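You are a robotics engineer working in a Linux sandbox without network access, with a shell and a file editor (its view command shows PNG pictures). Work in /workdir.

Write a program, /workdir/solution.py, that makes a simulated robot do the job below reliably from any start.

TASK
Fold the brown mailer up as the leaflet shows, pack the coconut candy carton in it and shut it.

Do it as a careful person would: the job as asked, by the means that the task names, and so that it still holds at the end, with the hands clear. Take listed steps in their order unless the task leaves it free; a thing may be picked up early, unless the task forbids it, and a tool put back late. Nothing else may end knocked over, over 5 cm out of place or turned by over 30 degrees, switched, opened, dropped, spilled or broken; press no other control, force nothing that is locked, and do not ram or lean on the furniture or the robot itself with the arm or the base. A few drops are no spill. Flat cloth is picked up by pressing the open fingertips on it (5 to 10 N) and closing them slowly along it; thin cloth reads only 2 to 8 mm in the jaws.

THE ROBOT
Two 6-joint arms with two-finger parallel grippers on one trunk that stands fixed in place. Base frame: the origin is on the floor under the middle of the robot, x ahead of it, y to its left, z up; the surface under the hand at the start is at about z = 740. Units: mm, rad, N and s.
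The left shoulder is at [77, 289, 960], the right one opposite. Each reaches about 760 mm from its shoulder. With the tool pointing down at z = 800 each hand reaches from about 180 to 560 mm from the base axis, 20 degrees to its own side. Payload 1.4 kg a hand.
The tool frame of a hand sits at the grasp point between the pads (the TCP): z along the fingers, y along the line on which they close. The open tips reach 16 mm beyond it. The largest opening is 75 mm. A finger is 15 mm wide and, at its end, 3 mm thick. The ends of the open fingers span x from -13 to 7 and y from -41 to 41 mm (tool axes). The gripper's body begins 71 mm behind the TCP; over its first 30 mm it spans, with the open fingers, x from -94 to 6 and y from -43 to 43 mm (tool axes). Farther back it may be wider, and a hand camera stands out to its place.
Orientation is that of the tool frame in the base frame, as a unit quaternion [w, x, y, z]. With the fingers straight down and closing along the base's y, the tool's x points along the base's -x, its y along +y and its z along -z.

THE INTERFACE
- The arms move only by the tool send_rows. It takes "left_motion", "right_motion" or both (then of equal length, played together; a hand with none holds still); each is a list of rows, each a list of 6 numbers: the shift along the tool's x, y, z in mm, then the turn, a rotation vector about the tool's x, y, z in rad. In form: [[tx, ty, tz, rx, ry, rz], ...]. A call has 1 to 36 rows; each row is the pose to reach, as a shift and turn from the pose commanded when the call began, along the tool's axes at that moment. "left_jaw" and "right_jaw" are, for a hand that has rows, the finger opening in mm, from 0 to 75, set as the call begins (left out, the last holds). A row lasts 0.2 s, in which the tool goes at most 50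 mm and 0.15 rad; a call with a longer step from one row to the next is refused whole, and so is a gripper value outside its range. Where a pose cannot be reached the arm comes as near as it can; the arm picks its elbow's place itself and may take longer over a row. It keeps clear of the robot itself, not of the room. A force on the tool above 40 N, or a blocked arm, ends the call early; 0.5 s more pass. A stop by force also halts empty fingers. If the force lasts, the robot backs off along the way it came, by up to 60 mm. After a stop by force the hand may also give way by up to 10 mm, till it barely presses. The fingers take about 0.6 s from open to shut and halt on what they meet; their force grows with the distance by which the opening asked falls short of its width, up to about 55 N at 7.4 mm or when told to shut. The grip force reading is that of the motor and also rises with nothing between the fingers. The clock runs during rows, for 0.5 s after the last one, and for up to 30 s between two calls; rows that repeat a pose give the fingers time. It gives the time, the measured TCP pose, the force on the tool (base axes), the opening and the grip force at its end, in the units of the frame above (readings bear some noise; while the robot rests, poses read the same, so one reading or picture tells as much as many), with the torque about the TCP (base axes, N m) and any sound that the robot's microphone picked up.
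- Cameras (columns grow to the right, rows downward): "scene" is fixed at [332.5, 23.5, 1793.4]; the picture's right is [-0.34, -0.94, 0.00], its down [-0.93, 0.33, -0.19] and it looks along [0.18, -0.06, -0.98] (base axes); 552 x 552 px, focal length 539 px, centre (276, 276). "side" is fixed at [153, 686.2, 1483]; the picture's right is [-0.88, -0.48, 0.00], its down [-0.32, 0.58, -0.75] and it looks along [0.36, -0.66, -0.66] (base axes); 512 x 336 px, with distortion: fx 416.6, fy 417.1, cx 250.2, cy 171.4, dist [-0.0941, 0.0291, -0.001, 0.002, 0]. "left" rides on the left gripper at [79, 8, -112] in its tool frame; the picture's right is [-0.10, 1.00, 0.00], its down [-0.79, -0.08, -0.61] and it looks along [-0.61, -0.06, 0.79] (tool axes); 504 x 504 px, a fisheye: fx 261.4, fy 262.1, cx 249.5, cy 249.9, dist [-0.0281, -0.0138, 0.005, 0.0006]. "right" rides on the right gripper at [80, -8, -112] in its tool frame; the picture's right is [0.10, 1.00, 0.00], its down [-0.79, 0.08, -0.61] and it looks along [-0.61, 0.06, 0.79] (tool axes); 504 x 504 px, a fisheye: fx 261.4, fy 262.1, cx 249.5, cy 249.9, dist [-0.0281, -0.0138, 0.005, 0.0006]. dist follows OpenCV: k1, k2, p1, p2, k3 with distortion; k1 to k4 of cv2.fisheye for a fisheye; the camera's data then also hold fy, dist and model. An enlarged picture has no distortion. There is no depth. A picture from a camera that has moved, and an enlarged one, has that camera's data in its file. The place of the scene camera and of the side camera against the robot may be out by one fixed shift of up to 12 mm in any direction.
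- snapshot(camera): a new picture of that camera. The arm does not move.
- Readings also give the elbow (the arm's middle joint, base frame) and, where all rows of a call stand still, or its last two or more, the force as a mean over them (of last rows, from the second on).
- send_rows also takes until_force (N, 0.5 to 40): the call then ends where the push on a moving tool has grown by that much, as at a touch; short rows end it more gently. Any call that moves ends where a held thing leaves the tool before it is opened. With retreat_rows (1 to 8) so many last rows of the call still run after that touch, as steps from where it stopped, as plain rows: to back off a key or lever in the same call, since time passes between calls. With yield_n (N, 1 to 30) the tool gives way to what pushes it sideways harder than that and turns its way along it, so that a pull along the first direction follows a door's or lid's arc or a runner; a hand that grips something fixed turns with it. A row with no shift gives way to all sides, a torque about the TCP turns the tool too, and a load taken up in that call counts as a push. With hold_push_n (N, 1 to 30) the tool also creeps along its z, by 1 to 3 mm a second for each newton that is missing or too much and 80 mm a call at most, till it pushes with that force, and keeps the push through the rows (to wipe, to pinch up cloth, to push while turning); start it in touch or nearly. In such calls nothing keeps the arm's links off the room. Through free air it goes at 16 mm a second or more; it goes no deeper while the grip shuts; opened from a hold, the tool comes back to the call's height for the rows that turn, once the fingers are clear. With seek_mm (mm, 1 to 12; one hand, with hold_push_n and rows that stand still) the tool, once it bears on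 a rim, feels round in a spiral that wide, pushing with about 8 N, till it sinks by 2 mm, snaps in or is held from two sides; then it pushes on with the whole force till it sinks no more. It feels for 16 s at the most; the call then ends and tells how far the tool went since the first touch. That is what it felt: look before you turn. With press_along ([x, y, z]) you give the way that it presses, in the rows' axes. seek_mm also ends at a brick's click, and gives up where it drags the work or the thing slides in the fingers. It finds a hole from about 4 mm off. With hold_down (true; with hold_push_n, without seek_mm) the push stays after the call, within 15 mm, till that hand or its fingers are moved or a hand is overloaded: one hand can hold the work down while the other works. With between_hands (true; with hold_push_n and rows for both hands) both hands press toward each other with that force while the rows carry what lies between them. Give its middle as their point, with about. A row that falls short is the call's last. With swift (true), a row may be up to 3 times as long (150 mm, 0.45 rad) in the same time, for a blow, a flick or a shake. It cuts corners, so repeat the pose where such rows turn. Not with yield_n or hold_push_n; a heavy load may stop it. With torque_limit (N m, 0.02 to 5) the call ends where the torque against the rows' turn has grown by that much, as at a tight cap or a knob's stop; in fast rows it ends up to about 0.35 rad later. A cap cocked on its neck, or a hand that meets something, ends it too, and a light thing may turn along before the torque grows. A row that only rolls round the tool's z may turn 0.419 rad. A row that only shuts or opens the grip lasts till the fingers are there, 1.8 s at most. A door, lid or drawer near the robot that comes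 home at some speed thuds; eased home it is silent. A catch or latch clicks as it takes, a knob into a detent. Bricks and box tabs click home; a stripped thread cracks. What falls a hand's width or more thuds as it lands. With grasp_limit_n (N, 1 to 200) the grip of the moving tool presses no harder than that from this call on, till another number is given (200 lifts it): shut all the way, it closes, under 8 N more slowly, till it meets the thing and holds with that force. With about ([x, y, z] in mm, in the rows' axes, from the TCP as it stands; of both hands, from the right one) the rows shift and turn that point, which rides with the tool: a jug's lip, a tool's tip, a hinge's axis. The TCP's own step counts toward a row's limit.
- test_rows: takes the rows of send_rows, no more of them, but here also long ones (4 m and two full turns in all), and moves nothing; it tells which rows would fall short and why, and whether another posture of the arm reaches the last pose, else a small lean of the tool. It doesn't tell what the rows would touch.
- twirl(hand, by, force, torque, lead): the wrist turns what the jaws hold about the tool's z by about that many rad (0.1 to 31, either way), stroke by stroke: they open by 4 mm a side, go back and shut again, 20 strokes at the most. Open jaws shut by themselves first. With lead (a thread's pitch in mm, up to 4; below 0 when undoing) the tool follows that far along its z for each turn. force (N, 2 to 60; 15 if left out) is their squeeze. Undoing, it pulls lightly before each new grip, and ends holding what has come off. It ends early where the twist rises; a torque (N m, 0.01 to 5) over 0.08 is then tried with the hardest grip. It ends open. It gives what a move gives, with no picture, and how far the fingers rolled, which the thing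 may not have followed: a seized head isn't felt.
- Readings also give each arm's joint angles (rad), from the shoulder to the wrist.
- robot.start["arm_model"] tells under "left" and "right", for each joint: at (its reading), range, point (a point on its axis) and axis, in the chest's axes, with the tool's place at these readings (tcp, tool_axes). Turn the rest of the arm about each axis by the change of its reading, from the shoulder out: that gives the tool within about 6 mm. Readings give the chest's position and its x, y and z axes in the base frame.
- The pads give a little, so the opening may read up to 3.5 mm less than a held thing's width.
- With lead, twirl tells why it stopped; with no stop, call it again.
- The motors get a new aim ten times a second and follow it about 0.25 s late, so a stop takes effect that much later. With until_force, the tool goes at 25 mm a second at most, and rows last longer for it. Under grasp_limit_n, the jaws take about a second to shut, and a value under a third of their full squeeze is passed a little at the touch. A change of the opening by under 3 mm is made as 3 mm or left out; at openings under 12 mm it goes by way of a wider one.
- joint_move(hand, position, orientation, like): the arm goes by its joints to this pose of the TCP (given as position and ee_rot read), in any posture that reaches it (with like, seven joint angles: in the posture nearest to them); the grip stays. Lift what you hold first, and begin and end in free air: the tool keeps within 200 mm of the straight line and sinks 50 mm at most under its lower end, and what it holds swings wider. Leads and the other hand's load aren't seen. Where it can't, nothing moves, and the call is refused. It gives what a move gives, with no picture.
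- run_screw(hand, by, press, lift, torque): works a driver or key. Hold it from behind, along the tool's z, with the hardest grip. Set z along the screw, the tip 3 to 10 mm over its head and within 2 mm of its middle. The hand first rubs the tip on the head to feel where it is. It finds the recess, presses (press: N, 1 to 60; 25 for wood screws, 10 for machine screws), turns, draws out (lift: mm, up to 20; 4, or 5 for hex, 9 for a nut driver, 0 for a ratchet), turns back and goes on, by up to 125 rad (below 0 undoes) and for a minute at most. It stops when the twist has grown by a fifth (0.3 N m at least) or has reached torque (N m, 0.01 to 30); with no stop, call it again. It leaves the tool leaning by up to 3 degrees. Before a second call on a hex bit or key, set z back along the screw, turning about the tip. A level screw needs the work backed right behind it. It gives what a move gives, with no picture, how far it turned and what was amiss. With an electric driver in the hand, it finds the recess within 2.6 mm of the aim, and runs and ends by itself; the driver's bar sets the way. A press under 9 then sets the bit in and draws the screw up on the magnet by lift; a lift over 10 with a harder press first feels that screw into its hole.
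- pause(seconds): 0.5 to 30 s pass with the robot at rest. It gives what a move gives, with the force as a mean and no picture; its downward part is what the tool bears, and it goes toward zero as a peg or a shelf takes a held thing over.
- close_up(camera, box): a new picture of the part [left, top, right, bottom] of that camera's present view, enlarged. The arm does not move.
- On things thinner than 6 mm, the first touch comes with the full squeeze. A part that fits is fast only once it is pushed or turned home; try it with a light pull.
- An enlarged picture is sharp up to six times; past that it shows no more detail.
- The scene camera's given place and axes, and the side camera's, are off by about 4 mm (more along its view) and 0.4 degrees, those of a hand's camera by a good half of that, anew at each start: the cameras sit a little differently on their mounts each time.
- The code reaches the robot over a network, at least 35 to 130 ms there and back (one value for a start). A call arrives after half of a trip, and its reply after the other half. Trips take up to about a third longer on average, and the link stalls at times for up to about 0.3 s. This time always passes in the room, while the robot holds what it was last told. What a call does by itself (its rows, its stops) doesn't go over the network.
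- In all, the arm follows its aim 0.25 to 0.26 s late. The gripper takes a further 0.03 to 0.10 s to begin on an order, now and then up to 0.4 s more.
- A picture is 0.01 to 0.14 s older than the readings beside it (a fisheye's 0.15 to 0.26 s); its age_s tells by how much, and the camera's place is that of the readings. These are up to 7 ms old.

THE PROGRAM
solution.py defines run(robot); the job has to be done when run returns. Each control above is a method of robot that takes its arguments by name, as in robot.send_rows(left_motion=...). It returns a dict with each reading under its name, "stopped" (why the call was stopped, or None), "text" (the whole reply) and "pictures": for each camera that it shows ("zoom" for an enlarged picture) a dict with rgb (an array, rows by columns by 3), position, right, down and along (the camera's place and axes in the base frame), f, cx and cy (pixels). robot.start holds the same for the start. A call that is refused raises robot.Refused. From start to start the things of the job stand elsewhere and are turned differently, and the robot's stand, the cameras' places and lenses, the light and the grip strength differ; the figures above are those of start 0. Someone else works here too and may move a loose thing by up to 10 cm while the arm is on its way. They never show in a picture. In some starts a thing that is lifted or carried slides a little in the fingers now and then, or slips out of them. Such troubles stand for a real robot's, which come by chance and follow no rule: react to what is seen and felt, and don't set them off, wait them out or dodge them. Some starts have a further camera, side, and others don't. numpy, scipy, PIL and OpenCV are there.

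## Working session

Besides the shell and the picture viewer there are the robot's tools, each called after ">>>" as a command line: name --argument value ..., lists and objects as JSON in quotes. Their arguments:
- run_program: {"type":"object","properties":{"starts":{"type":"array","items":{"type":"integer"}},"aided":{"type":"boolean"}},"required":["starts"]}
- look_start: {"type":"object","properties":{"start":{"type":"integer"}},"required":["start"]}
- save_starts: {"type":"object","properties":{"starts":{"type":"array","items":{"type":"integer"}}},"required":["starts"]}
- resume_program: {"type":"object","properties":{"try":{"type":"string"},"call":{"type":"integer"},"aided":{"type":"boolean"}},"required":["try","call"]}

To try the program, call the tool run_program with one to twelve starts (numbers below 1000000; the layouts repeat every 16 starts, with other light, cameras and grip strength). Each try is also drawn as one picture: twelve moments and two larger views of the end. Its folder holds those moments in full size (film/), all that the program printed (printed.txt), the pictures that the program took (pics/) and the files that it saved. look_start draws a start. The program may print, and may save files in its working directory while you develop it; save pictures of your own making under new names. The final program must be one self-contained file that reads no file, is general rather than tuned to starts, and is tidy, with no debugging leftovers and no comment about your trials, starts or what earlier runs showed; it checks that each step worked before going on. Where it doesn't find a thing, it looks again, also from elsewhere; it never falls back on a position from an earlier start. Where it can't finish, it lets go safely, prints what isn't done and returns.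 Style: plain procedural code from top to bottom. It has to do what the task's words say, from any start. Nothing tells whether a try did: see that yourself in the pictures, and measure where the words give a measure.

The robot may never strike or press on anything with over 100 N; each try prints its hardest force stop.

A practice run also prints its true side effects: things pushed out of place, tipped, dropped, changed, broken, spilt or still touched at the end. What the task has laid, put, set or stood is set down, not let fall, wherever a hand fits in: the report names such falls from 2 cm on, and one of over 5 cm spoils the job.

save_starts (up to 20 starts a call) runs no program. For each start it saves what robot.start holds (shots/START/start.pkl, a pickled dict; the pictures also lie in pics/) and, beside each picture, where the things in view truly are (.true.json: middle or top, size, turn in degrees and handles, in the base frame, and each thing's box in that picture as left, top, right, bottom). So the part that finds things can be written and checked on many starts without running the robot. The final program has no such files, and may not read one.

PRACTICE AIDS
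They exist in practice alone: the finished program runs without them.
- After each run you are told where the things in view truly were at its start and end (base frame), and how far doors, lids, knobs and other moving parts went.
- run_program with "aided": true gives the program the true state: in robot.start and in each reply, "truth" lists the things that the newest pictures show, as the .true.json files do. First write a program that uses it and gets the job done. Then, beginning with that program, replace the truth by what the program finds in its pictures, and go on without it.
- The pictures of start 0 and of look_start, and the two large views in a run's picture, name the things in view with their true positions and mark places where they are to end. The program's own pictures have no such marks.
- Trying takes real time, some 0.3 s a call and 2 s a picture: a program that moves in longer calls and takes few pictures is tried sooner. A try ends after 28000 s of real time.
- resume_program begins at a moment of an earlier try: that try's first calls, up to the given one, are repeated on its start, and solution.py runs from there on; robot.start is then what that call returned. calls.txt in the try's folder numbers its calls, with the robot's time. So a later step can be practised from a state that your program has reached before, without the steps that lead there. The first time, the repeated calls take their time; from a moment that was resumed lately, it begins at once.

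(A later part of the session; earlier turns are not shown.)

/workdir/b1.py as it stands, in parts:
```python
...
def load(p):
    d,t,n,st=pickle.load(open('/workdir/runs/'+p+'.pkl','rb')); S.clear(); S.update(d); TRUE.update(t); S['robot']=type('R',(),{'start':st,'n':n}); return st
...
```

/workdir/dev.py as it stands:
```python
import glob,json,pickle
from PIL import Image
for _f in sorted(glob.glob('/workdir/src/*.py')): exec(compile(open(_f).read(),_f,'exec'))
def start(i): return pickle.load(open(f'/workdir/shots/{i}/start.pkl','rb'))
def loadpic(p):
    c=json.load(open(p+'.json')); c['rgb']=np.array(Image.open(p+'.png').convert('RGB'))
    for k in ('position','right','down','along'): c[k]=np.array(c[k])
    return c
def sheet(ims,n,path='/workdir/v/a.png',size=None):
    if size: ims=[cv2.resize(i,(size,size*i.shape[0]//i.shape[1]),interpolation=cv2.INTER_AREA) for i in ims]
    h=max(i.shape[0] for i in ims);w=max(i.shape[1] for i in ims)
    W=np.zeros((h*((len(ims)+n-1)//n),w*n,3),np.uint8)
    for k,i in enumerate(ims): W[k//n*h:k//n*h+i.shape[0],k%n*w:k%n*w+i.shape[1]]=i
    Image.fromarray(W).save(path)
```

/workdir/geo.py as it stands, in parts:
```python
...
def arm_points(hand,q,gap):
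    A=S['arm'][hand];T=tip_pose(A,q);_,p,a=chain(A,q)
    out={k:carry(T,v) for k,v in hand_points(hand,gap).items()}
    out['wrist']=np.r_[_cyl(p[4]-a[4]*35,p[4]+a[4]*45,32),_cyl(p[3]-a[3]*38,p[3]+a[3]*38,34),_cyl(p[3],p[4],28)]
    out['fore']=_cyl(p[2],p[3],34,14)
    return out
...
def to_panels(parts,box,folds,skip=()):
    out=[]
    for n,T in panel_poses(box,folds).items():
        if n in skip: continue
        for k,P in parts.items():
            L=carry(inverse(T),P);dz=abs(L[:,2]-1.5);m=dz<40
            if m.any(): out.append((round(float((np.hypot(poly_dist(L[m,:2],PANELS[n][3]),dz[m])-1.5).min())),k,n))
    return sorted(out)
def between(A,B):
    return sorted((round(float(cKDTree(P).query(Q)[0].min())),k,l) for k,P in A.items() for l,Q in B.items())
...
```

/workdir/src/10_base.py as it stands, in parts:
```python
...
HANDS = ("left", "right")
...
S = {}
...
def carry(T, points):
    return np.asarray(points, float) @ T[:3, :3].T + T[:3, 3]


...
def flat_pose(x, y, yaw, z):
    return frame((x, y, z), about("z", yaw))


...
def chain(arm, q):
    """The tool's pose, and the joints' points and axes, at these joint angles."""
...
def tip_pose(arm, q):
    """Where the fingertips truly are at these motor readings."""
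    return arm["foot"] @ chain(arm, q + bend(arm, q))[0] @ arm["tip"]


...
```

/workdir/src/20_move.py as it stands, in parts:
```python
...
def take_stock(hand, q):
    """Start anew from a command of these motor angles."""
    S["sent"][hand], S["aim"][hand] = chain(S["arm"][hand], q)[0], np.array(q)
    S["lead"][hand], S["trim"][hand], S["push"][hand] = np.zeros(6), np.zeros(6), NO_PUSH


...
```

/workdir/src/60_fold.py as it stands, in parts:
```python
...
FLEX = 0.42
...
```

```bash
cd /workdir && cat geo.py | cut -c1-220
```

```text
from dev import *
from scipy.spatial import cKDTree
def _box(lo,hi,st=6):
    g=[np.linspace(a,b,max(2,int((b-a)/st)+2)) for a,b in zip(lo,hi)]
    P=np.stack(np.meshgrid(*g,indexing='ij'),-1).reshape(-1,3)
    return P[((P==lo)|(P==hi)).any(1)]
def _cyl(a,b,r,st=8):
    a,b=np.array(a,float),np.array(b,float);d=b-a;L=np.linalg.norm(d);d/=L;u=np.cross(d,[.3,.5,.8]);u/=np.linalg.norm(u);v=np.cross(d,u)
    return np.array([a+d*s+r*(u*np.cos(t)+v*np.sin(t)) for s in np.linspace(0,L,int(L/st)+2) for t in np.linspace(0,2*np.pi,int(6.3*r/st)+1)[:-1]])
_H={}
def hand_points(hand,gap):
    k=(hand,round(gap))
    if k in _H: return _H[k]
    F=[]
    for h in list(range(0,30,3))+list(range(30,76,5)):
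        lo=np.interp(h,[0,20,40,50,66,75],[-6,-24,-42,-52,-94,-94]); th=np.interp(h,[0,25,65,75],[3,7,21,21])
        for x in np.linspace(lo,6,int((6-lo)/5)+2):
            for s in (-1,1): F+=[(x,s*gap/2,-h),(x,s*min(gap/2+th,max(43,gap/2+min(th,8))),-h)]
    parts={'finger':np.array(F),'body':np.r_[_box((-94,-43,-117),(6,43,-75)),_cyl((-44,0,-117),(-44,0,-205),36)],
      'cam':np.r_[_box((68,8*SIDE[hand]-12,-142),(94,8*SIDE[hand]+12,-116)),_cyl((-10,0,-170),(79,8*SIDE[hand],-132),7)]}
    _H[k]=parts; return parts
def arm_points(hand,q,gap):
    A=S['arm'][hand];T=tip_pose(A,q);_,p,a=chain(A,q)
    out={k:carry(T,v) for k,v in hand_points(hand,gap).items()}
    out['wrist']=np.r_[_cyl(p[4]-a[4]*35,p[4]+a[4]*45,32),_cyl(p[3]-a[3]*38,p[3]+a[3]*38,34),_cyl(p[3],p[4],28)]
    out['fore']=_cyl(p[2],p[3],34,14)
    return out
def poly_dist(P,poly):
    a=poly;b=np.roll(poly,-1,0);d=b-a
    t=np.clip(((P[:,None]-a)*d).sum(-1)/((d*d).sum(-1)+1e-9),0,1);D=np.linalg.norm(P[:,None]-a-t[...,None]*d,axis=-1).min(1)
    y=P[:,1:2];x=P[:,0:1];c=((a[:,1]>y)!=(b[:,1]>y))&(x<a[:,0]+(y-a[:,1])*d[:,0]/(d[:,1]+1e-12))
    return np.where(c.sum(1)%2,0,D)
def to_panels(parts,box,folds,skip=()):
    out=[]
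    for n,T in panel_poses(box,folds).items():
        if n in skip: continue
        for k,P in parts.items():
            L=carry(inverse(T),P);dz=abs(L[:,2]-1.5);m=dz<40
            if m.any(): out.append((round(float((np.hypot(poly_dist(L[m,:2],PANELS[n][3]),dz[m])-1.5).min())),k,n))
    return sorted(out)
def between(A,B):
    return sorted((round(float(cKDTree(P).query(Q)[0].min())),k,l) for k,P in A.items() for l,Q in B.items())
def setup(i=11,x=420,y=0,yaw=0):
    st=start(i);S.update(reply=st,arm={h:make_arm(st,h) for h in HANDS},box=flat_pose(x,y,yaw,740))
def ik(h,T,q=None):
    best=None
    for q0 in ([q] if q is not None else [np.radians([-SIDE[h]*35,30,100,50,90,j]) for j in (0,-80,80)]):
        r=solve_arm(S['arm'][h],T,q0);r=solve_arm(S['arm'][h],T,r[0])
        if best is None or r[1]+r[2]<best[1]+best[2]-.05: best=r
    return best
def draw(scenes,views=((0,90),(0,0),(90,0)),size=330,scale=.55):
    ims=[]
    for arms,folds in scenes:
      for az,el in views:
        R=about('x',-(90-el))@about('z',az); im=np.full((size,size,3),255,np.uint8)
        px=lambda P:(np.array([size/2,size*(.5 if el>45 else .85)])+(carry(inverse(S['box']),P)@R.T)[:,:2]*(scale,-scale)).astype(np.int32)
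        for parts,col in zip(arms,((40,40,220),(20,150,20))):
            for P in parts.values():
                for u,v in px(P):
                    if 0<=u<size and 0<=v<size: im[v,u]=col
        for n,T in panel_poses(S['box'],folds).items():
            o=PANELS[n][3];cv2.polylines(im,[px(carry(T,np.c_[o,np.full(len(o),1.5)]))],True,(170,90,20),1)
        ims.append(im)
    return ims
```

```bash
cd /workdir && cat > dry2.py <<'EOF'
from geo import *
import dev,geo,sys
d,t,n,st=pickle.load(open('/workdir/runs/051_start10/s4.pkl','rb')); S.update(d)
class R:
    start=st;n=0
    class Refused(Exception): pass
    def pause(s,**k): return S['reply']
    def snapshot(s,**k): return S['reply']
S.update(robot=R(),adrift=set(),locked=set(),holder=None); S['way back']=[]; S['reply']=dict(S['reply'])
cur={h:S['aim'][h].copy() for h in HANDS}; V='-v' in sys.argv
def caller():
    f=sys._getframe(2); out=[]
    while f and f.f_code.co_name!='<module>':
        if f.f_code.co_name not in('glide','work','swing','glide_both','send'): out.append('%s:%d'%(f.f_code.co_name,f.f_lineno))
        f=f.f_back
    return '<'.join(out[:2])
paths={}
_wl=dev.with_lead
def wl(h,path,pushes): paths[h]=list(path); return _wl(h,path,pushes)
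def send(commands,jaws=None,**o):
    S['robot'].n+=1; who=caller()
    for h,j in (jaws or {}).items():
        if j==0 and ('grip_front' in who or 'fold_tuck' in who): j=2.4
        if j==0 and 'grip_carton' in who: j=51
        S['reply'][h+'_finger_gap']=j
    N=max(len(c) for c in commands.values()); bad={}
    for i in range(N):
        for h in commands:
            cur[h]=paths[h][min(i,len(paths[h])-1)]
            c=commands[h][min(i,len(commands[h])-1)]; T,p,_=chain(S['arm'][h],c); P=np.vstack([p[3:5],carry(T,(79,0,-112))])
            m=P[np.abs(P[:,1])<200,0]
            if len(m) and m.min()<200: bad[h+' trunk']=min(bad.get(h+' trunk',(999,)),(round(m.min()),))
        A={h:arm_points(h,cur[h],S['reply'][h+'_finger_gap']) for h in HANDS}
        if np.linalg.norm(tip_pose(S['arm']['left'],cur['left'])[:3,3]-tip_pose(S['arm']['right'],cur['right'])[:3,3])<330:
            b=between({k:v[::3] for k,v in A['left'].items()},{k:v[::3] for k,v in A['right'].items()})[0]
            if b[0]<18: bad['arms']=min(bad.get('arms',(99,)),b)
        for h in commands:
            free=not any(k in who for k in('push_over','fold_ear:','raise_side','roll_side','move_box','fold_tuck','lower_lid','fold_wing','slide_blank'))
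            r=to_panels({k:v[::2] for k,v in A[h].items() if k!='finger'},S['box'],S['folds']) if free or '-a' in sys.argv else []
            if r and r[0][0]<8: bad[h+' panel']=min(bad.get(h+' panel',(99,)),r[0])
            if free and any(k in who for k in('inspect','step_aside','carry_carton','pick_carton','back_out')):
                r=to_panels({'finger':A[h]['finger']},S['box'],S['folds'])
                if r and r[0][0]<4: bad[h+' finger']=min(bad.get(h+' finger',(99,)),r[0])
            tb=min((round(float(Q[:,2].min()-S['table'])),k) for k,Q in A[h].items() if k!='finger')
            if tb[0]<10: bad[h+' table']=min(bad.get(h+' table',(99,)),tb)
    for h in commands: S['reply'][h+'_joint angles']=np.insert(S['aim'][h],2,0)
    if bad or V: print(S['robot'].n,who,N,bad)
RES={'front':[29,86],'back':[0,60,84],'ear':[88],'outer':[49],'wing':[99],'tuck':[85]}
def see(hand,*worked):
    who=caller()
    for n in worked:
        k=n.split()[-1]
        if 'stand_side' in who and len(worked)>1 or 'lock_side' in who or 'shut_lid' in who: continue
        if 'fold_front' in who and S['folds']['front']>20 and not STATE.get('ff'): STATE['ff']=1; continue
        if k in RES: S['folds'][n]=RES[k].pop(0) if len(RES[k])>1 else RES[k][0]
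    if 'lock_side' in who: S['folds']['back']=85
    if 'fold_ears' in who: S['folds']['back']=71
    if 'fold_tuck' in who and worked: S['folds']['lid']=-9
STATE={}
def fc(p,m,h): return S['box']@flat_pose(15 if not STATE.get('c') and not STATE.update(c=1) else 0,0,0,0) if h==120 else flat_pose(355,-430,0,S['table'])
def nt(*a):
    if 'short' in a[0]: print('   ',caller(),*a)
dev.__dict__.update(send=send,with_lead=wl,see_mailer=see,note=nt,log=print,checkpoint=lambda n:0,look=lambda c:0,look_closer=lambda *a:0,find_carton=fc,settle=lambda *a:0,jump=lambda h,q:take_stock(h,q),FLEX=0)
if __name__=='__main__':
  for step,*a in [(loosen_front,),(fold_back,),(fold_front,),(fold_ears,'right'),(fold_ears,'left'),(stand_side,'left'),(stand_side,'right'),(lock_side,'right'),(lock_side,'left'),(pack_carton,),(fold_tuck,),(fold_wing,'right'),(fold_wing,'left'),(shut_lid,),(step_aside,*HANDS)]:
    print('##',step.__name__,a,S['robot'].n); step(*a)
EOF
time python dry2.py 2>&1 | cut -c1-220
```

```text
## loosen_front [] 0
## fold_back [] 17
25 press_on:31<fold_back:58 2 {'right panel': (4, 'body', 'front')}
26 press_on:33<fold_back:58 6 {'right panel': (-1, 'body', 'front')}
    course:126<fold_back:61   short left 0.2 7.2 [-22.  35.  84.  85.  39. -31.]
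38 let_up:38<fold_back:70 7 {'right panel': (-1, 'body', 'front')}
## fold_front [] 39
41 fold_front:79 20 {'left trunk': (176,)}
## fold_ears ['right'] 50
## fold_ears ['left'] 66
## stand_side ['left'] 84
## stand_side ['right'] 93
97 grip_front:123<hold_with:102 3 {'left panel': (1, 'cam', 'left inner')}
98 grip_front:125<hold_with:102 4 {'left panel': (1, 'cam', 'left inner')}
100 hold_with:107<stand_side:130 2 {'left panel': (1, 'cam', 'left inner')}
## lock_side ['right'] 110
119 roll_side:203<lock_side:146 4 {'arms': (6, 'wrist', 'wrist')}
120 roll_side:205<lock_side:146 8 {'arms': (7, 'wrist', 'wrist')}
121 roll_side:208<lock_side:146 3 {'arms': (10, 'wrist', 'wrist')}
122 roll_side:209<lock_side:146 5 {'arms': (10, 'wrist', 'wrist')}
124 seat_side:217<lock_side:150 11 {'right panel': (3, 'body', 'right wing')}
125 seat_side:219<lock_side:150 8 {'right panel': (2, 'body', 'right wing')}
126 seat_side:221<lock_side:150 5 {'right panel': (2, 'body', 'right wing')}
## lock_side ['left'] 127
128 let_go:228<hold_with:101 6 {'left panel': (1, 'cam', 'left inner')}
140 roll_side:203<lock_side:146 4 {'arms': (9, 'wrist', 'wrist')}
141 roll_side:205<lock_side:146 8 {'arms': (13, 'wrist', 'wrist')}
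142 roll_side:208<lock_side:146 3 {'arms': (17, 'wrist', 'wrist')}
143 roll_side:209<lock_side:146 5 {'arms': (17, 'wrist', 'wrist')}
145 seat_side:217<lock_side:150 11 {'left panel': (3, 'body', 'left wing')}
146 seat_side:219<lock_side:150 8 {'left panel': (1, 'body', 'left wing')}
147 seat_side:221<lock_side:150 5 {'left panel': (1, 'body', 'left wing')}
## pack_carton [] 148
## fold_tuck [] 173
Traceback (most recent call last):
  File "/workdir/dry2.py", line 66, in <module>
    print('##',step.__name__,a,S['robot'].n); step(*a)
                                              ~~~~^^^^
  File "/workdir/src/70_shut.py", line 16, in fold_tuck
    glide("right", station(lid, tuck + 20, 90), station(lid, tuck, 50), jaw=50)
    ~~~~~^^^^^^^^^^^^^^^^^^^^^^^^^^^^^^^^^^^^^^^^^^^^^^^^^^^^^^^^^^^^^^^^^^^^^^
  File "/workdir/src/20_move.py", line 132, in glide
    send({hand: with_lead(hand, *course(hand, stations, mm, degrees))}, None if jaw is None else {hand: jaw}, **options)
                                 ~~~~~~^^^^^^^^^^^^^^^^^^^^^^^^^^^^^
  File "/workdir/src/20_move.py", line 122, in course
    raise Stopped(f"the {hand} hand cannot reach {blend(A, B, k / n)[:3, 3].round()}")
dev.Stopped: the right hand cannot reach [519. -83. 977.]
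real	0m23.671s
user	0m23.465s
sys	0m0.098s
```

```bash
cd /workdir && ls && wc -l src/*.py && cat mk.sh
```

```text
arm11.pkl
b1.py
b2.py
c1.py
c2.py
c3.py
c4.py
c5.py
c6.py
c7.py
cal1.pkl
cal3.py
cal4.py
cal5.py
chk.py
dev.py
dry.py
dry2.py
exp.py
exp_block.py
exp_walls.py
flt.py
fr.py
geo.py
kin.py
kin_part.py
lib0.py
log.txt
m1.py
mk.sh
old
ov.py
pics
pv.py
runs
shots
solution.py
src
src_051
start0
sub.py
t1.py
t2.py
tips.py
top.py
top2.py
top3.py
v
vis0.py
w1.py
  167 src/10_base.py
  190 src/20_move.py
   63 src/25_blank.py
  152 src/30_see.py
  133 src/35_find.py
  151 src/37_mailer.py
  116 src/40_calib.py
  171 src/50_carton.py
   71 src/55_place.py
  261 src/60_fold.py
  156 src/65_walls.py
  120 src/70_shut.py
   92 src/80_run.py
   86 src/90_dev.py
 1929 total
#!/bin/bash
# mk.sh [resume.pkl [stop stage]]
cd /workdir; cat src/*.py > solution.py
if [ -n "$1" ] && [ "$1" != "-" ]; then echo "RESUME='/workdir/runs/$1'" >> solution.py; else echo "RESUME=None" >> solution.py; fi
echo "STOP=${2:-99}" >> solution.py
python -m pyflakes solution.py 2>/dev/null | grep -v "imported but\|redefinition"; python -c "import ast;ast.parse(open('solution.py').read())"
```

```bash
cd /workdir && cat src/10_base.py src/20_move.py
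```

```text
import re

import cv2
import numpy as np
from scipy import ndimage
from scipy.optimize import least_squares
from scipy.spatial.transform import Rotation

HANDS = ("left", "right")
SIDE = {"left": 1, "right": -1}
OTHER = {"left": "right", "right": "left"}
JOINTS = [0, 1, 3, 4, 5, 6]
TIP = 16.0
UP = np.array([0, 0, 1.0])
S = {}


class Failed(Exception):
    """A step that did not work."""


class Stopped(Failed):
    """A step that was cut short, with the hands still at the work."""


# ---------------------------------------------------------------- geometry

def frame(p=(0, 0, 0), R=None):
    T = np.eye(4)
    T[:3, 3] = p
    if R is not None:
        T[:3, :3] = R
    return T


def turn(v):
    v = np.asarray(v, float)
    a = np.sqrt(v @ v)
    if a < 1e-12:
        return np.eye(3)
    x, y, z = v / a
    K = np.array([[0, -z, y], [z, 0, -x], [-y, x, 0]])
    return np.eye(3) + np.sin(a) * K + (1 - np.cos(a)) * K @ K


def unturn(R):
    v = 0.5 * np.array([R[2, 1] - R[1, 2], R[0, 2] - R[2, 0], R[1, 0] - R[0, 1]])
    s, c = np.sqrt(v @ v), 0.5 * (R[0, 0] + R[1, 1] + R[2, 2] - 1)
    if c < -0.9:
        return Rotation.from_matrix(R).as_rotvec()
    return v if s < 1e-9 else v * np.arctan2(s, c) / s


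def about(axis, degrees):
    return turn(np.radians(degrees) * np.eye(3)["xyz".index(axis)])


def carry(T, points):
    return np.asarray(points, float) @ T[:3, :3].T + T[:3, 3]


def inverse(T):
    return frame(-T[:3, :3].T @ T[:3, 3], T[:3, :3].T)


def blend(A, B, s):
    return frame(A[:3, 3] + (B[:3, 3] - A[:3, 3]) * s, A[:3, :3] @ turn(unturn(A[:3, :3].T @ B[:3, :3]) * s))


def apart(A, B):
    return np.linalg.norm(B[:3, 3] - A[:3, 3]), np.linalg.norm(unturn(A[:3, :3].T @ B[:3, :3]))


def flat_pose(x, y, yaw, z):
    return frame((x, y, z), about("z", yaw))


def yaw_of(T):
    return np.degrees(np.arctan2(T[1, 0], T[0, 0]))


def wrap(degrees):
    return (degrees + 180) % 360 - 180


def heading(degrees):
    return np.array([np.cos(np.radians(degrees)), np.sin(np.radians(degrees)), 0])


def attitude(toward, lean, camera):
    """The tool's axes when its wrist leans that many degrees toward one heading, with its camera toward another."""
    z = -np.sin(np.radians(lean)) * heading(toward) - np.cos(np.radians(lean)) * UP
    x = turn(np.radians(lean) * heading(toward + 90)) @ heading(camera)
    return np.array([x, np.cross(z, x), z]).T


# ---------------------------------------------------------------- arm model

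def make_arm(start, hand):
    m = start["arm_model"][hand]
    chest = np.array(start["chest position"])
    axes = np.array(m["axis"])[JOINTS]
    return {"at": np.array(m["at"])[JOINTS], "range": np.array(m["range"])[JOINTS],
            "point": np.array(m["point"])[JOINTS] + chest, "axis": axes / np.linalg.norm(axes, axis=1)[:, None],
            "tool": frame(np.array(m["tcp"]) + chest, Rotation.from_matrix(np.array(m["tool_axes"]).T).as_matrix()),
            "offset": np.zeros(6), "sag": np.zeros(3), "foot": np.eye(4), "tip": frame((0, 0, TIP)),
            "camera": inverse(read_pose(start, hand) @ frame((0, 0, TIP))) @ camera_pose(start["pictures"][hand])}


def chain(arm, q):
    """The tool's pose, and the joints' points and axes, at these joint angles."""
    R, p, points, axes = np.eye(3), np.zeros(3), [], []
    for point, axis, angle in zip(arm["point"], arm["axis"], q - arm["at"]):
        points.append(R @ point + p)
        axes.append(R @ axis)
        R = R @ turn(axis * angle)
        p = points[-1] - R @ point
    return frame(p, R) @ arm["tool"], np.array(points), np.array(axes)


def jacobian(point, points, axes):
    return np.vstack([np.cross(axes, point - points).T, axes.T])


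def weight_torques(arm, q):
    """What the arm's own weight asks of each joint, in N m."""
    T, points, axes = chain(arm, q)
    masses = [(1, 1.4, (points[1] + points[2]) / 2), (2, 1.0, (points[2] + points[3]) / 2),
              (3, 0.45, (points[3] + points[4]) / 2), (4, 1.0, carry(T, (-44, 0, -120)))]
    out = np.zeros(6)
    for last, kg, at in masses:
        d = (at - points[1:last + 1]) * kg * 0.00981
        out[1:last + 1] += d[:, 0] * axes[1:last + 1, 1] - d[:, 1] * axes[1:last + 1, 0]
    return out


def bend(arm, q):
    """How far the links stand from what the motors read."""
    return arm["offset"] + weight_torques(arm, q) * arm["sag"][[0, 0, 1, 2, 2, 2]]


def tip_pose(arm, q):
    """Where the fingertips truly are at these motor readings."""
    return arm["foot"] @ chain(arm, q + bend(arm, q))[0] @ arm["tip"]


def solve_arm(arm, T, q):
    """Motor angles that bring the fingertips to T; the place counts for more than the attitude."""
    q = np.array(q, float)
    low, high = arm["range"][:, 0] + 0.06, arm["range"][:, 1] - 0.06
    low[2] = 0.3
    T = inverse(arm["foot"]) @ T
    for _ in range(40):
        F, points, axes = chain(arm, q + bend(arm, q))
        F = F @ arm["tip"]
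        at = F[:3, 3]
        miss = np.r_[T[:3, 3] - at, 25 * unturn(T[:3, :3] @ F[:3, :3].T)]
        J = jacobian(at, points, axes) * np.array([1, 1, 1, 25, 25, 25])[:, None]
        pull = J.T @ miss
        J[:, ((q <= low) & (pull < 0)) | ((q >= high) & (pull > 0))] = 0
        step = np.linalg.solve(J.T @ J + np.eye(6), J.T @ miss)
        new = np.clip(q + step * min(1, 0.3 / (np.abs(step).max() + 1e-9)), low, high)
        done = np.abs(new - q).max() < 2e-4
        q = new
        if done:
            break
    return q, np.linalg.norm(miss[:3]), np.degrees(np.linalg.norm(miss[3:]) / 25)


# ---------------------------------------------------------------- moving
# The joints are springs with friction, so each command runs ahead of its aim by what friction and load will take.

STIFFNESS = np.array([80, 80, 80, 10, 10, 10.0])
STICK = np.radians([0.33, 0.28, 0.33, 0.66, 0.7, 0.72])
STICK_UNDER_LOAD = np.radians([0.12, 0.122, 0.125, 0.5, 0.9, 0.7])
DROOP = np.radians([0, 0.15, 0.1, 0, 0, 0])
LONGEST_LEAD = 108
NO_PUSH = np.zeros(3)


def angles(hand):
    return np.array(S["reply"][hand + "_joint angles"])[JOINTS]


def tip(hand):
    return tip_pose(S["arm"][hand], angles(hand))


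def aim(hand):
    return tip_pose(S["arm"][hand], S["aim"][hand])


def read_pose(reply, hand):
    w, x, y, z = reply[hand + "_ee_rot"]
    return frame(reply[hand + "_position"], Rotation.from_quat([x, y, z, w]).as_matrix())


def rest(seconds=0.5):
    S["reply"] = S["robot"].pause(seconds=seconds)


def take_stock(hand, q):
    """Start anew from a command of these motor angles."""
    S["sent"][hand], S["aim"][hand] = chain(S["arm"][hand], q)[0], np.array(q)
    S["lead"][hand], S["trim"][hand], S["push"][hand] = np.zeros(6), np.zeros(6), NO_PUSH


def jump(hand, q):
    """Go by the joints to these angles, in free air; afterwards the commanded pose is known exactly."""
    T = chain(S["arm"][hand], q)[0]
    x, y, z, w = Rotation.from_matrix(T[:3, :3]).as_quat()
    S["reply"] = S["robot"].joint_move(hand=hand, position=[float(v) for v in T[:3, 3]],
                                       orientation=[float(v) for v in (w, x, y, z)],
                                       like=[float(v) for v in np.insert(q, 2, 0)])
    take_stock(hand, q)
    S["adrift"].discard(hand)


def send(commands, jaws=None, **options):
    """Play lists of commanded motor angles, one list for each hand that moves."""
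    count = max(len(c) for c in commands.values())
    poses = {h: [chain(S["arm"][h], c[min(i, len(c) - 1)])[0] for i in range(count)] for h, c in commands.items()}
    rows = {h: [] for h in poses}
    for i in range(count):
        before = {h: poses[h][i - 1] if i else S["sent"][h] for h in poses}
        parts = max(int(max(d / 48, a / 0.145)) + 1 for d, a in (apart(before[h], poses[h][i]) for h in poses))
        for h in poses:
            rows[h] += [blend(before[h], poses[h][i], (k + 1) / parts) for k in range(parts)]
    first, total, restarts = 0, len(next(iter(rows.values()))), 0
    while first < total:
        call = dict(options)
        for h in rows:
            steps = [inverse(S["sent"][h]) @ T for T in rows[h][first:first + 36]]
            call[h + "_motion"] = [[float(v) for v in np.r_[T[:3, 3], unturn(T[:3, :3])]] for T in steps]
            S["sent"][h] = rows[h][first:first + 36][-1]
            if jaws and h in jaws:
                call[h + "_jaw"] = float(jaws[h])
        S["reply"] = S["robot"].send_rows(**call)
        stopped = S["reply"]["stopped"] or ""
        if "left the tool" in stopped and restarts < 4:
            # Springy board that brushes both fingers counts as held: go on from the row that was cut short.
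            first, restarts = first + int(re.search(r"row (\d+)", stopped).group(1)) - 1, restarts + 1
            note("  restart", stopped)
            for h in rows:
                S["sent"][h] = read_pose(S["reply"], h)
            for h in rows:
                rows[h][first:first] = [blend(S["sent"][h], rows[h][first], s) for s in (0.34, 0.67)]
            total += 2
            S["adrift"] |= set(rows)
        elif stopped or "out of reach" in S["reply"]["text"]:
            for h in rows:
                take_stock(h, angles(h))
            note(S["reply"]["text"].split("out of reach")[-1][:150] if not stopped else "")
            raise Stopped("a move ended early: " + (stopped or "out of reach"))
        else:
            first += 36


def with_lead(hand, path, pushes):
    """Commands that run ahead of a path of motor angles by the joints' friction and by the wanted pushes (N)."""
    arm, before, out = S["arm"][hand], S["aim"][hand], []
    lead, trim = S["lead"][hand], S["trim"][hand]
    for q, push in zip(path, pushes):
        lead = np.clip(lead + (q - before) / np.radians(0.1), -1, 1)
        trim = trim * np.exp(-np.abs(q - before) / np.radians(8))
        T, points, axes = chain(arm, q)
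        J = jacobian(carry(T, (0, 0, TIP)), points, axes)[:3]
        load = J.T @ push / 1000
        load /= max(1, np.linalg.norm(J @ (load / STIFFNESS)) / LONGEST_LEAD)
        friction = STICK + STICK_UNDER_LOAD * np.abs(load - weight_torques(arm, q))
        command = q - DROOP + trim + lead * friction + load / STIFFNESS
        out.append(np.clip(command, arm["range"][:, 0] + 0.01, arm["range"][:, 1] - 0.01))
        before = q
    S["aim"][hand], S["lead"][hand], S["trim"][hand], S["push"][hand] = before, lead, trim, pushes[-1]
    return out


def course(hand, stations, mm=40, degrees=8):
    """Motor angles and pushes along straight lines through fingertip poses; a station is a pose, or a pose and a push."""
    arm, q, path, pushes = S["arm"][hand], S["aim"][hand], [], []
    A, before = aim(hand), S["push"][hand]
    for station in stations:
        B, push = station if isinstance(station, tuple) else (station, NO_PUSH)
        d, a = apart(A, B)
        n = max(1, int(np.ceil(max(d / mm, np.degrees(a) / degrees, np.linalg.norm(push - before) / 6) - 0.01)))
        for k in range(1, n + 1):
            q, miss, twist = solve_arm(arm, blend(A, B, k / n), q)
            if miss > 4 or twist > 12:
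                raise Stopped(f"the {hand} hand cannot reach {blend(A, B, k / n)[:3, 3].round()}")
            path.append(q)
            pushes.append(before + (push - before) * k / n)
        if miss > 1 or twist > 3:
            note("  short", hand, round(miss, 1), round(twist, 1), np.degrees(q).round())
        A, before = B, push
    return path, pushes


def glide(hand, *stations, mm=40, degrees=8, jaw=None, **options):
    send({hand: with_lead(hand, *course(hand, stations, mm, degrees))}, None if jaw is None else {hand: jaw}, **options)


def swing(jaw=None, **goals):
    """Go by the joints to these angles, given for one hand or both, in free air."""
    if any(q is None for q in goals.values()):
        raise Stopped("a hand cannot reach its place")
    count = int(max(np.abs(q - S["aim"][h]).max() for h, q in goals.items()) / 0.11) + 1
    send({h: with_lead(h, np.linspace(S["aim"][h], q, count + 1)[1:], [NO_PUSH] * count) for h, q in goals.items()},
         None if jaw is None else dict.fromkeys(goals, jaw))


def toward_shoulder(hand, p):
    d = S["arm"][hand]["point"][0] - p
    return np.degrees(np.arctan2(d[1], d[0]))


def posture(hand, T, elbow=35):
    """Motor angles that reach T with the elbow bent, and with the wrist and the camera clear of the trunk, or None."""
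    arm = S["arm"][hand]
    q, miss, twist = solve_arm(arm, T, np.radians([-SIDE[hand] * wrap(toward_shoulder(hand, T[:3, 3]) + 180), 40, 95, 35, 90, 0]))
    parts = np.vstack([chain(arm, q)[1][3:5], (T @ arm["camera"])[:3, 3]])
    clear = np.all((parts[:, 0] > 200) | (np.abs(parts[:, 1]) > 250))
    return q if miss < 1 and twist < 2 and q[2] > np.radians(elbow) and clear else None


def aside(hand):
    return posture(hand, frame((270, SIDE[hand] * 400, S["table"] + 210), attitude(180, 5, 180)))


def step_aside(*hands):
    swing(75, **{h: aside(h) for h in hands})


def glide_both(stations, jaws=None):
    courses = {h: course(h, s) for h, s in stations.items()}
    send({h: with_lead(h, *c) for h, c in courses.items()}, jaws)


def work(hand, *stations, mm=40):
    """Move one hand while the other, which holds the work down, answers its level pushes."""
    path, pushes = course(hand, stations, mm)
    holder = OTHER[hand]
    answers = [S["push"][holder] * UP - 0.6 * push * (1, 1, 0) for push in pushes]
    send({hand: with_lead(hand, path, pushes), holder: with_lead(holder, [S["aim"][holder]] * len(path), answers)})


def settle(hand, mm=1.2):
    """In free air, bring the fingertips onto their aim with the three big joints."""
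    arm, goal = S["arm"][hand], aim(hand)[:3, 3]
    for _ in range(3):
        miss = goal - tip(hand)[:3, 3]
        if np.linalg.norm(miss) < mm:
            return
        T, points, axes = chain(arm, angles(hand))
        step = np.linalg.solve(jacobian(carry(T, (0, 0, TIP)), points, axes)[:3, :3], miss)
        S["trim"][hand][:3] += 0.85 * step
        S["lead"][hand][:3] = np.where(np.abs(step) > np.radians(0.1), 0.85 * np.sign(step), S["lead"][hand][:3])
        send({hand: with_lead(hand, [S["aim"][hand]], [S["push"][hand]])})
```

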